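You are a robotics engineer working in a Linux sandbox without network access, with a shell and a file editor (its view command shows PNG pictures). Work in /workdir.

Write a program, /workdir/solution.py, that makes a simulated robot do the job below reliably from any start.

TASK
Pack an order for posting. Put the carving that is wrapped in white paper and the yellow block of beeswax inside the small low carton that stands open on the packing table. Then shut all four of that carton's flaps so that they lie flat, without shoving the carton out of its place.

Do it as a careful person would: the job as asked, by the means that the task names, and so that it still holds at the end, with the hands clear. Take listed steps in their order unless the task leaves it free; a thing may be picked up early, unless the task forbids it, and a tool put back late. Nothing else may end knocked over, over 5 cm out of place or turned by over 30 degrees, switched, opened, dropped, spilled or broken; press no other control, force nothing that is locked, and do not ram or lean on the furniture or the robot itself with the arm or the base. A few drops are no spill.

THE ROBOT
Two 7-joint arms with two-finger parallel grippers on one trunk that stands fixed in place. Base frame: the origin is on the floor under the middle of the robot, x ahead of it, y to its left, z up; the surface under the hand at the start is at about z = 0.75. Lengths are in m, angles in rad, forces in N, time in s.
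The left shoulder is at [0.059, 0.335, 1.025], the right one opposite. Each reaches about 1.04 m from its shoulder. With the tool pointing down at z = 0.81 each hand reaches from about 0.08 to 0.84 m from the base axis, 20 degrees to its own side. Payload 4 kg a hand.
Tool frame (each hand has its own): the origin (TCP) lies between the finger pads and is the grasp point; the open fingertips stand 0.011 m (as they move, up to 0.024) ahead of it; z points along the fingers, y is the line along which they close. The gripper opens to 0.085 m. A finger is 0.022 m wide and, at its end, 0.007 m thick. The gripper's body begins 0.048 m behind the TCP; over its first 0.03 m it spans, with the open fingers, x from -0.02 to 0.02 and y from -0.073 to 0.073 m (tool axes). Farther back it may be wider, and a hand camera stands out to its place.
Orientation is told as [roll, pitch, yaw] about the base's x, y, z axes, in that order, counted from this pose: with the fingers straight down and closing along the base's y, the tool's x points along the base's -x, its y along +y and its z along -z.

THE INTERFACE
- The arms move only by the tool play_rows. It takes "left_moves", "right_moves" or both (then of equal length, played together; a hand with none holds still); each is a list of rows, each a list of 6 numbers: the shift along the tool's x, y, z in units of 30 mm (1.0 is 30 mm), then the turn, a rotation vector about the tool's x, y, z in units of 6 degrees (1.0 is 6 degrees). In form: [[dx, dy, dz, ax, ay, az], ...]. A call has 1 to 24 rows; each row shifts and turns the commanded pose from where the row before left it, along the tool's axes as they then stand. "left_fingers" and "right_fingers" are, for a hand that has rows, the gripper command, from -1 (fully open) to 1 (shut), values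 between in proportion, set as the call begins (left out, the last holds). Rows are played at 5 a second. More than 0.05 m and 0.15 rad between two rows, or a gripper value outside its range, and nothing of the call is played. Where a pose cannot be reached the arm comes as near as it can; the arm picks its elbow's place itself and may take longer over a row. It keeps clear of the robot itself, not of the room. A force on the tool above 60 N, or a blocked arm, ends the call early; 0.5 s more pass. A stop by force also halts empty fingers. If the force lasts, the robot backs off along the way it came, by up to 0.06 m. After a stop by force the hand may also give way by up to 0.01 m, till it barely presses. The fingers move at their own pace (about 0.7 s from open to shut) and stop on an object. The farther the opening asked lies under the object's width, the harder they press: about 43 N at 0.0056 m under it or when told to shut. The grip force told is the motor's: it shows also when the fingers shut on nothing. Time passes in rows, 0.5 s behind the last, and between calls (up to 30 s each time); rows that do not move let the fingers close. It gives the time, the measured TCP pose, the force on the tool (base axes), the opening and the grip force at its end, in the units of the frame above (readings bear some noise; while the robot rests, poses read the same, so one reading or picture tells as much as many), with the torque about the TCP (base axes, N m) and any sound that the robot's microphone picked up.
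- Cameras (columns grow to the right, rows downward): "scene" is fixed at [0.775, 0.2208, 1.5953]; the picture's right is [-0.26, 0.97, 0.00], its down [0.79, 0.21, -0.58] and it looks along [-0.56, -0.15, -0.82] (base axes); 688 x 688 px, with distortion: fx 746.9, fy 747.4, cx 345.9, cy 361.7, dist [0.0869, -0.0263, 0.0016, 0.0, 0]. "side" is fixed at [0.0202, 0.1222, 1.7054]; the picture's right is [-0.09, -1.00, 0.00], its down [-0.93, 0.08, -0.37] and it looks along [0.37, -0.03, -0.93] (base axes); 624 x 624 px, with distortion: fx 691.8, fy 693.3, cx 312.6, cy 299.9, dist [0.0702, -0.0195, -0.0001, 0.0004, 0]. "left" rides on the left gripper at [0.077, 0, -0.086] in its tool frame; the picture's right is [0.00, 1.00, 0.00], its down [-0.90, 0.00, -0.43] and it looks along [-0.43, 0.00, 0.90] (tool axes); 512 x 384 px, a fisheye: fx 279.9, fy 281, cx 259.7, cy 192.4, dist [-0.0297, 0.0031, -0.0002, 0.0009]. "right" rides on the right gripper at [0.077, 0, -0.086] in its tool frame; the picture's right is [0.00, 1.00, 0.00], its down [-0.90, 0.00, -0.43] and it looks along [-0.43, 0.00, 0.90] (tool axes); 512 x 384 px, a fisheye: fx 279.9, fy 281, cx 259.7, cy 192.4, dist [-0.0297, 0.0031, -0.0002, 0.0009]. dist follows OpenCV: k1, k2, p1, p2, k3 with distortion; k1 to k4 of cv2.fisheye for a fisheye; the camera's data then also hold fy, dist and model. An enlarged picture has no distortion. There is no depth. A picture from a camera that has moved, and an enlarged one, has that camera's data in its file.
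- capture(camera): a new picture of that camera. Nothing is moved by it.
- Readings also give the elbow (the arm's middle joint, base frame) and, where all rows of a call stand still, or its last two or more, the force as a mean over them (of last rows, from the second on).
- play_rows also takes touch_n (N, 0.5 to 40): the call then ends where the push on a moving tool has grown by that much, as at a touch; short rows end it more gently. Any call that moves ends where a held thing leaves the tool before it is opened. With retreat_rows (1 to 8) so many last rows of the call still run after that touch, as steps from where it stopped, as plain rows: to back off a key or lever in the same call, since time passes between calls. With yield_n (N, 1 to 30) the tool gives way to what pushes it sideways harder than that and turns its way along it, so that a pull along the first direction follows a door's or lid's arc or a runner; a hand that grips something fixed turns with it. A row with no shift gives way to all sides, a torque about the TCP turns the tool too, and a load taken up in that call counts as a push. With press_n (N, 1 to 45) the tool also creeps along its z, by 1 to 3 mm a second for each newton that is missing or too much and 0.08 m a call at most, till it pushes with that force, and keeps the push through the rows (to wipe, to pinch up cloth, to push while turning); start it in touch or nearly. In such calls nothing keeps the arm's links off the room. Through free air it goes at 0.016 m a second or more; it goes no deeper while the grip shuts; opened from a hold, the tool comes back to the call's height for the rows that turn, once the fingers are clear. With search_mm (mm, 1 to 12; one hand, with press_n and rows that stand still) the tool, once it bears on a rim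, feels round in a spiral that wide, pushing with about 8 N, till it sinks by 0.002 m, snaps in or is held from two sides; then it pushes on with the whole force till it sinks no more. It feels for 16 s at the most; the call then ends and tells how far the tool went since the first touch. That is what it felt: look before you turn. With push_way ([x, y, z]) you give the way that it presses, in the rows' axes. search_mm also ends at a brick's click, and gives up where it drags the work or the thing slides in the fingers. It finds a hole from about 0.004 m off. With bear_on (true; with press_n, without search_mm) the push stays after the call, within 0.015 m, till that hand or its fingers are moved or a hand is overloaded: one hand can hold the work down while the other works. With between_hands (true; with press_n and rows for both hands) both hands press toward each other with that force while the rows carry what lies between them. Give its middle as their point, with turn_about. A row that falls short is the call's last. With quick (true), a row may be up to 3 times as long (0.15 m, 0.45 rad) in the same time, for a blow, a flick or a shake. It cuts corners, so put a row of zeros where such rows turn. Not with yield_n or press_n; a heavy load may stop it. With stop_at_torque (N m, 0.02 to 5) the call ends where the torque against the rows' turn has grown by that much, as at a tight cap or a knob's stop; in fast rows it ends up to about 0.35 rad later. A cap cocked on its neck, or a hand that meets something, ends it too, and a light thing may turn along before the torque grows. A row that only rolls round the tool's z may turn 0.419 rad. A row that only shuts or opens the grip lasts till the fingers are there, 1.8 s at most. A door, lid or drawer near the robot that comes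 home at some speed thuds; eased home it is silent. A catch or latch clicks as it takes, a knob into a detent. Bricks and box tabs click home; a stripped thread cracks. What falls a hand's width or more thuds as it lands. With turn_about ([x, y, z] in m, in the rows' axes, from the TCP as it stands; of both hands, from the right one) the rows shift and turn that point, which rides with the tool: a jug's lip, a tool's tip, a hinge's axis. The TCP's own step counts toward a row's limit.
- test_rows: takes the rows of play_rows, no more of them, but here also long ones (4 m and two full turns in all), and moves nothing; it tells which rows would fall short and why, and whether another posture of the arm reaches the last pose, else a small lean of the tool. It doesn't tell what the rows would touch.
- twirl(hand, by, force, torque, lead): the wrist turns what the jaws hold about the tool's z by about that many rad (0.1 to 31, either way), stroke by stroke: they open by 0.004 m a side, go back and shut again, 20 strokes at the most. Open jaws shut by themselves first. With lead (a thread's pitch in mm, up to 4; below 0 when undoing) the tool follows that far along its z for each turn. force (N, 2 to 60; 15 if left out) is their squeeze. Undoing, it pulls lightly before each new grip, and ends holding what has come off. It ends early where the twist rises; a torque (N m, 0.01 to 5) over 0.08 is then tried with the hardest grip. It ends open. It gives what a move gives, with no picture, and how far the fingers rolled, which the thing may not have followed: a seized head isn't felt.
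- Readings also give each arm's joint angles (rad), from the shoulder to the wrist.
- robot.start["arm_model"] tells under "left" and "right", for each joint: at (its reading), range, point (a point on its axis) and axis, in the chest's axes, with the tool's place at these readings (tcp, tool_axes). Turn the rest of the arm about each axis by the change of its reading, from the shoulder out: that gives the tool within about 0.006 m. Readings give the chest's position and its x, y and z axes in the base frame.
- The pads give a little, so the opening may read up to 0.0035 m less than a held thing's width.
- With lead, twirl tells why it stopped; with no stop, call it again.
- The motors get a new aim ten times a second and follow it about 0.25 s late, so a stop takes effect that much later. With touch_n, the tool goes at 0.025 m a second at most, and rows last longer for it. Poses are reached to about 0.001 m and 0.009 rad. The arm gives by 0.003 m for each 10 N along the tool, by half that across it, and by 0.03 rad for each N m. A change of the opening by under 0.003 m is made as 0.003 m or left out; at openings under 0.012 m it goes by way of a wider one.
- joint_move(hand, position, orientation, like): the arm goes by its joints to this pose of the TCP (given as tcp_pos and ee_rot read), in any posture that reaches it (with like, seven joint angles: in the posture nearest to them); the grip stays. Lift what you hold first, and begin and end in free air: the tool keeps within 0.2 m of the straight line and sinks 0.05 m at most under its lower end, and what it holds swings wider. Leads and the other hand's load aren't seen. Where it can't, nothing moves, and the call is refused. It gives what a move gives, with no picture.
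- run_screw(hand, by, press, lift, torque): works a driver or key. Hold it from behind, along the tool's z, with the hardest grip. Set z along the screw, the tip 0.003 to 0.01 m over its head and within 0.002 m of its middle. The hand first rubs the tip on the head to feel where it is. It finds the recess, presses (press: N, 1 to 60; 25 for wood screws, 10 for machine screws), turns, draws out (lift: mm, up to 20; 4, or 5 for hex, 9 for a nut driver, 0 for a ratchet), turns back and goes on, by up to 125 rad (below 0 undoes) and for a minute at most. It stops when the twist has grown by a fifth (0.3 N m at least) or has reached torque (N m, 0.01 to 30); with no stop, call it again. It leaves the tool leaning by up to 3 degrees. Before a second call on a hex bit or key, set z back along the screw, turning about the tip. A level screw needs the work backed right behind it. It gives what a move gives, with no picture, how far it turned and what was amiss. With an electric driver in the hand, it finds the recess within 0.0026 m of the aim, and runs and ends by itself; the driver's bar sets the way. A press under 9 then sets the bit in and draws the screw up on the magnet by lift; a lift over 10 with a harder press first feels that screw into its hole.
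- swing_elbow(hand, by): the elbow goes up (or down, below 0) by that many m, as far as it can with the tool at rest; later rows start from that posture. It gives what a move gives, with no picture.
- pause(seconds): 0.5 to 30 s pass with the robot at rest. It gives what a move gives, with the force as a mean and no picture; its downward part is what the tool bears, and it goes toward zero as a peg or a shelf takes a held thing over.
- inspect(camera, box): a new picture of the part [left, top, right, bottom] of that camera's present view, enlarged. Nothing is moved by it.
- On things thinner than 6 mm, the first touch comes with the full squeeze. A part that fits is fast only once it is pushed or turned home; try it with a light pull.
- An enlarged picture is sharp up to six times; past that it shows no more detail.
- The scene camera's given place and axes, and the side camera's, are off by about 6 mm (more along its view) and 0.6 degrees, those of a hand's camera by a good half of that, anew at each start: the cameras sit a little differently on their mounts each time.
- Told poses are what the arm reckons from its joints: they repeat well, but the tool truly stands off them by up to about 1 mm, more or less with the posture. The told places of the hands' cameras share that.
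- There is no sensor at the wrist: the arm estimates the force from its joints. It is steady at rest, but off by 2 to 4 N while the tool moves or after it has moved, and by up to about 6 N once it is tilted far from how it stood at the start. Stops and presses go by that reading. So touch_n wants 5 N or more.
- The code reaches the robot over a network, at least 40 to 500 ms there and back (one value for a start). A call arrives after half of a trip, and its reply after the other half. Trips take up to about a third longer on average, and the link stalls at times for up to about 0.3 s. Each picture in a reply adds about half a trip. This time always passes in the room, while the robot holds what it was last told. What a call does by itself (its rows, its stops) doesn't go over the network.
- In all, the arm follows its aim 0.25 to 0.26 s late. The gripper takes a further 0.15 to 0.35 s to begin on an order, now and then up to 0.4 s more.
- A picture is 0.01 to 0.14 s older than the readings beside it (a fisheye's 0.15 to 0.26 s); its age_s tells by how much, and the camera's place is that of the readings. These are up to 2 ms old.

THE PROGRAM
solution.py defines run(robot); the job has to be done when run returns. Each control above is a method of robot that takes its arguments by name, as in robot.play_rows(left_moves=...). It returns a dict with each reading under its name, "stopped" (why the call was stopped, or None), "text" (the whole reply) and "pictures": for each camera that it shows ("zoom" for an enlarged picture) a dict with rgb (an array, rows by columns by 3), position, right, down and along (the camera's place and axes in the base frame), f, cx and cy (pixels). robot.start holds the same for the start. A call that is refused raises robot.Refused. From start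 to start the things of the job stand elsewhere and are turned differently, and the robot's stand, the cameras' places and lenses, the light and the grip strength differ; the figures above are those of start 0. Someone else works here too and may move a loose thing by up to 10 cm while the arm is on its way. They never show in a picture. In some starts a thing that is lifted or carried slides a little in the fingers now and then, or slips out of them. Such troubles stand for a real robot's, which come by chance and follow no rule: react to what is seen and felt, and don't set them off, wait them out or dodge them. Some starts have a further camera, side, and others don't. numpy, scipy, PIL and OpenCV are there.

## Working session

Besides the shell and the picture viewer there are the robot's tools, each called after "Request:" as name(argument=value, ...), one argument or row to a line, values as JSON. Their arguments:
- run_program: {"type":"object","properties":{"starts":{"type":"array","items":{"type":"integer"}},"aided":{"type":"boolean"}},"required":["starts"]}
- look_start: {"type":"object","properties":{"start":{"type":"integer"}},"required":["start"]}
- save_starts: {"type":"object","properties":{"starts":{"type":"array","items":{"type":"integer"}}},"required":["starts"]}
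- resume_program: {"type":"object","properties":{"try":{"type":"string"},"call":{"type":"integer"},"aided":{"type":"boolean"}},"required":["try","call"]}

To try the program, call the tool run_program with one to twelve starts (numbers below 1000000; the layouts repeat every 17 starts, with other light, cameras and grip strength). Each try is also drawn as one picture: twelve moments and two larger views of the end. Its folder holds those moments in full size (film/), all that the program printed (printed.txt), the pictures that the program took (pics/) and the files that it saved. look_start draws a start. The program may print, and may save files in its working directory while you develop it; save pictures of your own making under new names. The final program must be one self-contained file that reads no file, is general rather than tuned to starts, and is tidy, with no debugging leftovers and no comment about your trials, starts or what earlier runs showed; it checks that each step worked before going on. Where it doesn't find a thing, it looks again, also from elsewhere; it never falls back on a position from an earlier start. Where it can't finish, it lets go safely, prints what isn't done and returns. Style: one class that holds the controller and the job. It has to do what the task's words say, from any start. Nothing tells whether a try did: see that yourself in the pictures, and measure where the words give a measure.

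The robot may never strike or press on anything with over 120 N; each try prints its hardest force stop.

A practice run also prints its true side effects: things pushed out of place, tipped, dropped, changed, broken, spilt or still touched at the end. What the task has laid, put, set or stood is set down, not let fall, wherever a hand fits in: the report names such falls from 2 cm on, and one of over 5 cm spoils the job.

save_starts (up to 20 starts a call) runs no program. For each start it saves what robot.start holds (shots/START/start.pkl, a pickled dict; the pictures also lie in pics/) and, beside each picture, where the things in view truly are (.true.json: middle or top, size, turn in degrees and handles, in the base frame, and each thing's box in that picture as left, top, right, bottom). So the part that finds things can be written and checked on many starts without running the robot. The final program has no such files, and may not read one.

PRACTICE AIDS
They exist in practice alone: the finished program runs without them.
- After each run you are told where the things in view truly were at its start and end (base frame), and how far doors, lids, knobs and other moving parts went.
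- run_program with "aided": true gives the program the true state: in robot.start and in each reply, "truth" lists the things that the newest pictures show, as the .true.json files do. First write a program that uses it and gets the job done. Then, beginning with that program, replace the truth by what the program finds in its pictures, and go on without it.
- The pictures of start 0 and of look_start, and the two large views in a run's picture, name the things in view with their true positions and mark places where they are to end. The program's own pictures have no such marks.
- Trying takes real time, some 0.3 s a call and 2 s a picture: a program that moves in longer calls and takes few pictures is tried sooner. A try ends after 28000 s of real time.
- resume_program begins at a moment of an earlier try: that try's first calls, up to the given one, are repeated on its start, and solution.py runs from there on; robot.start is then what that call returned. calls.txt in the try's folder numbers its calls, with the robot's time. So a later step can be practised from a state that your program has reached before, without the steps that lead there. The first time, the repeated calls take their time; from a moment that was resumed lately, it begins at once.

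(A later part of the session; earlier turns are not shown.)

View /workdir/dev/t.png

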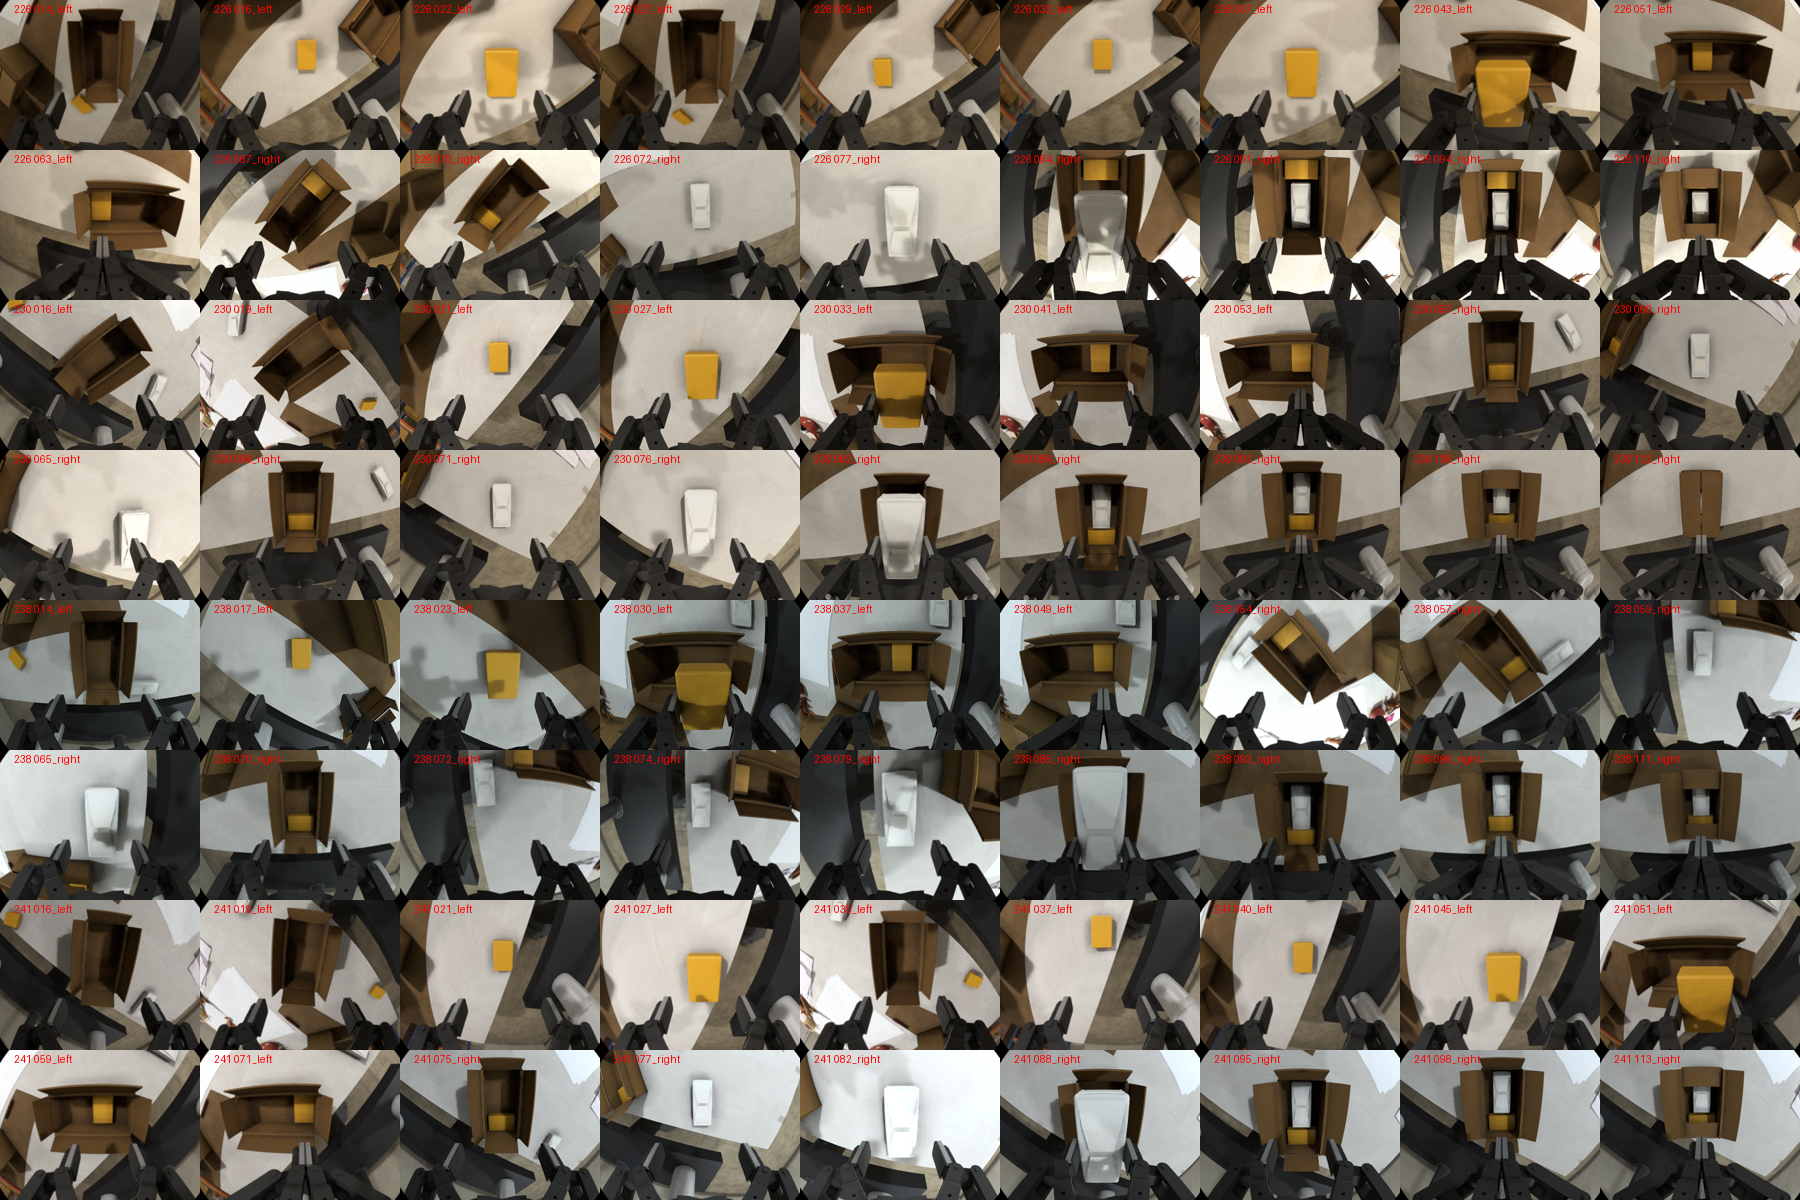

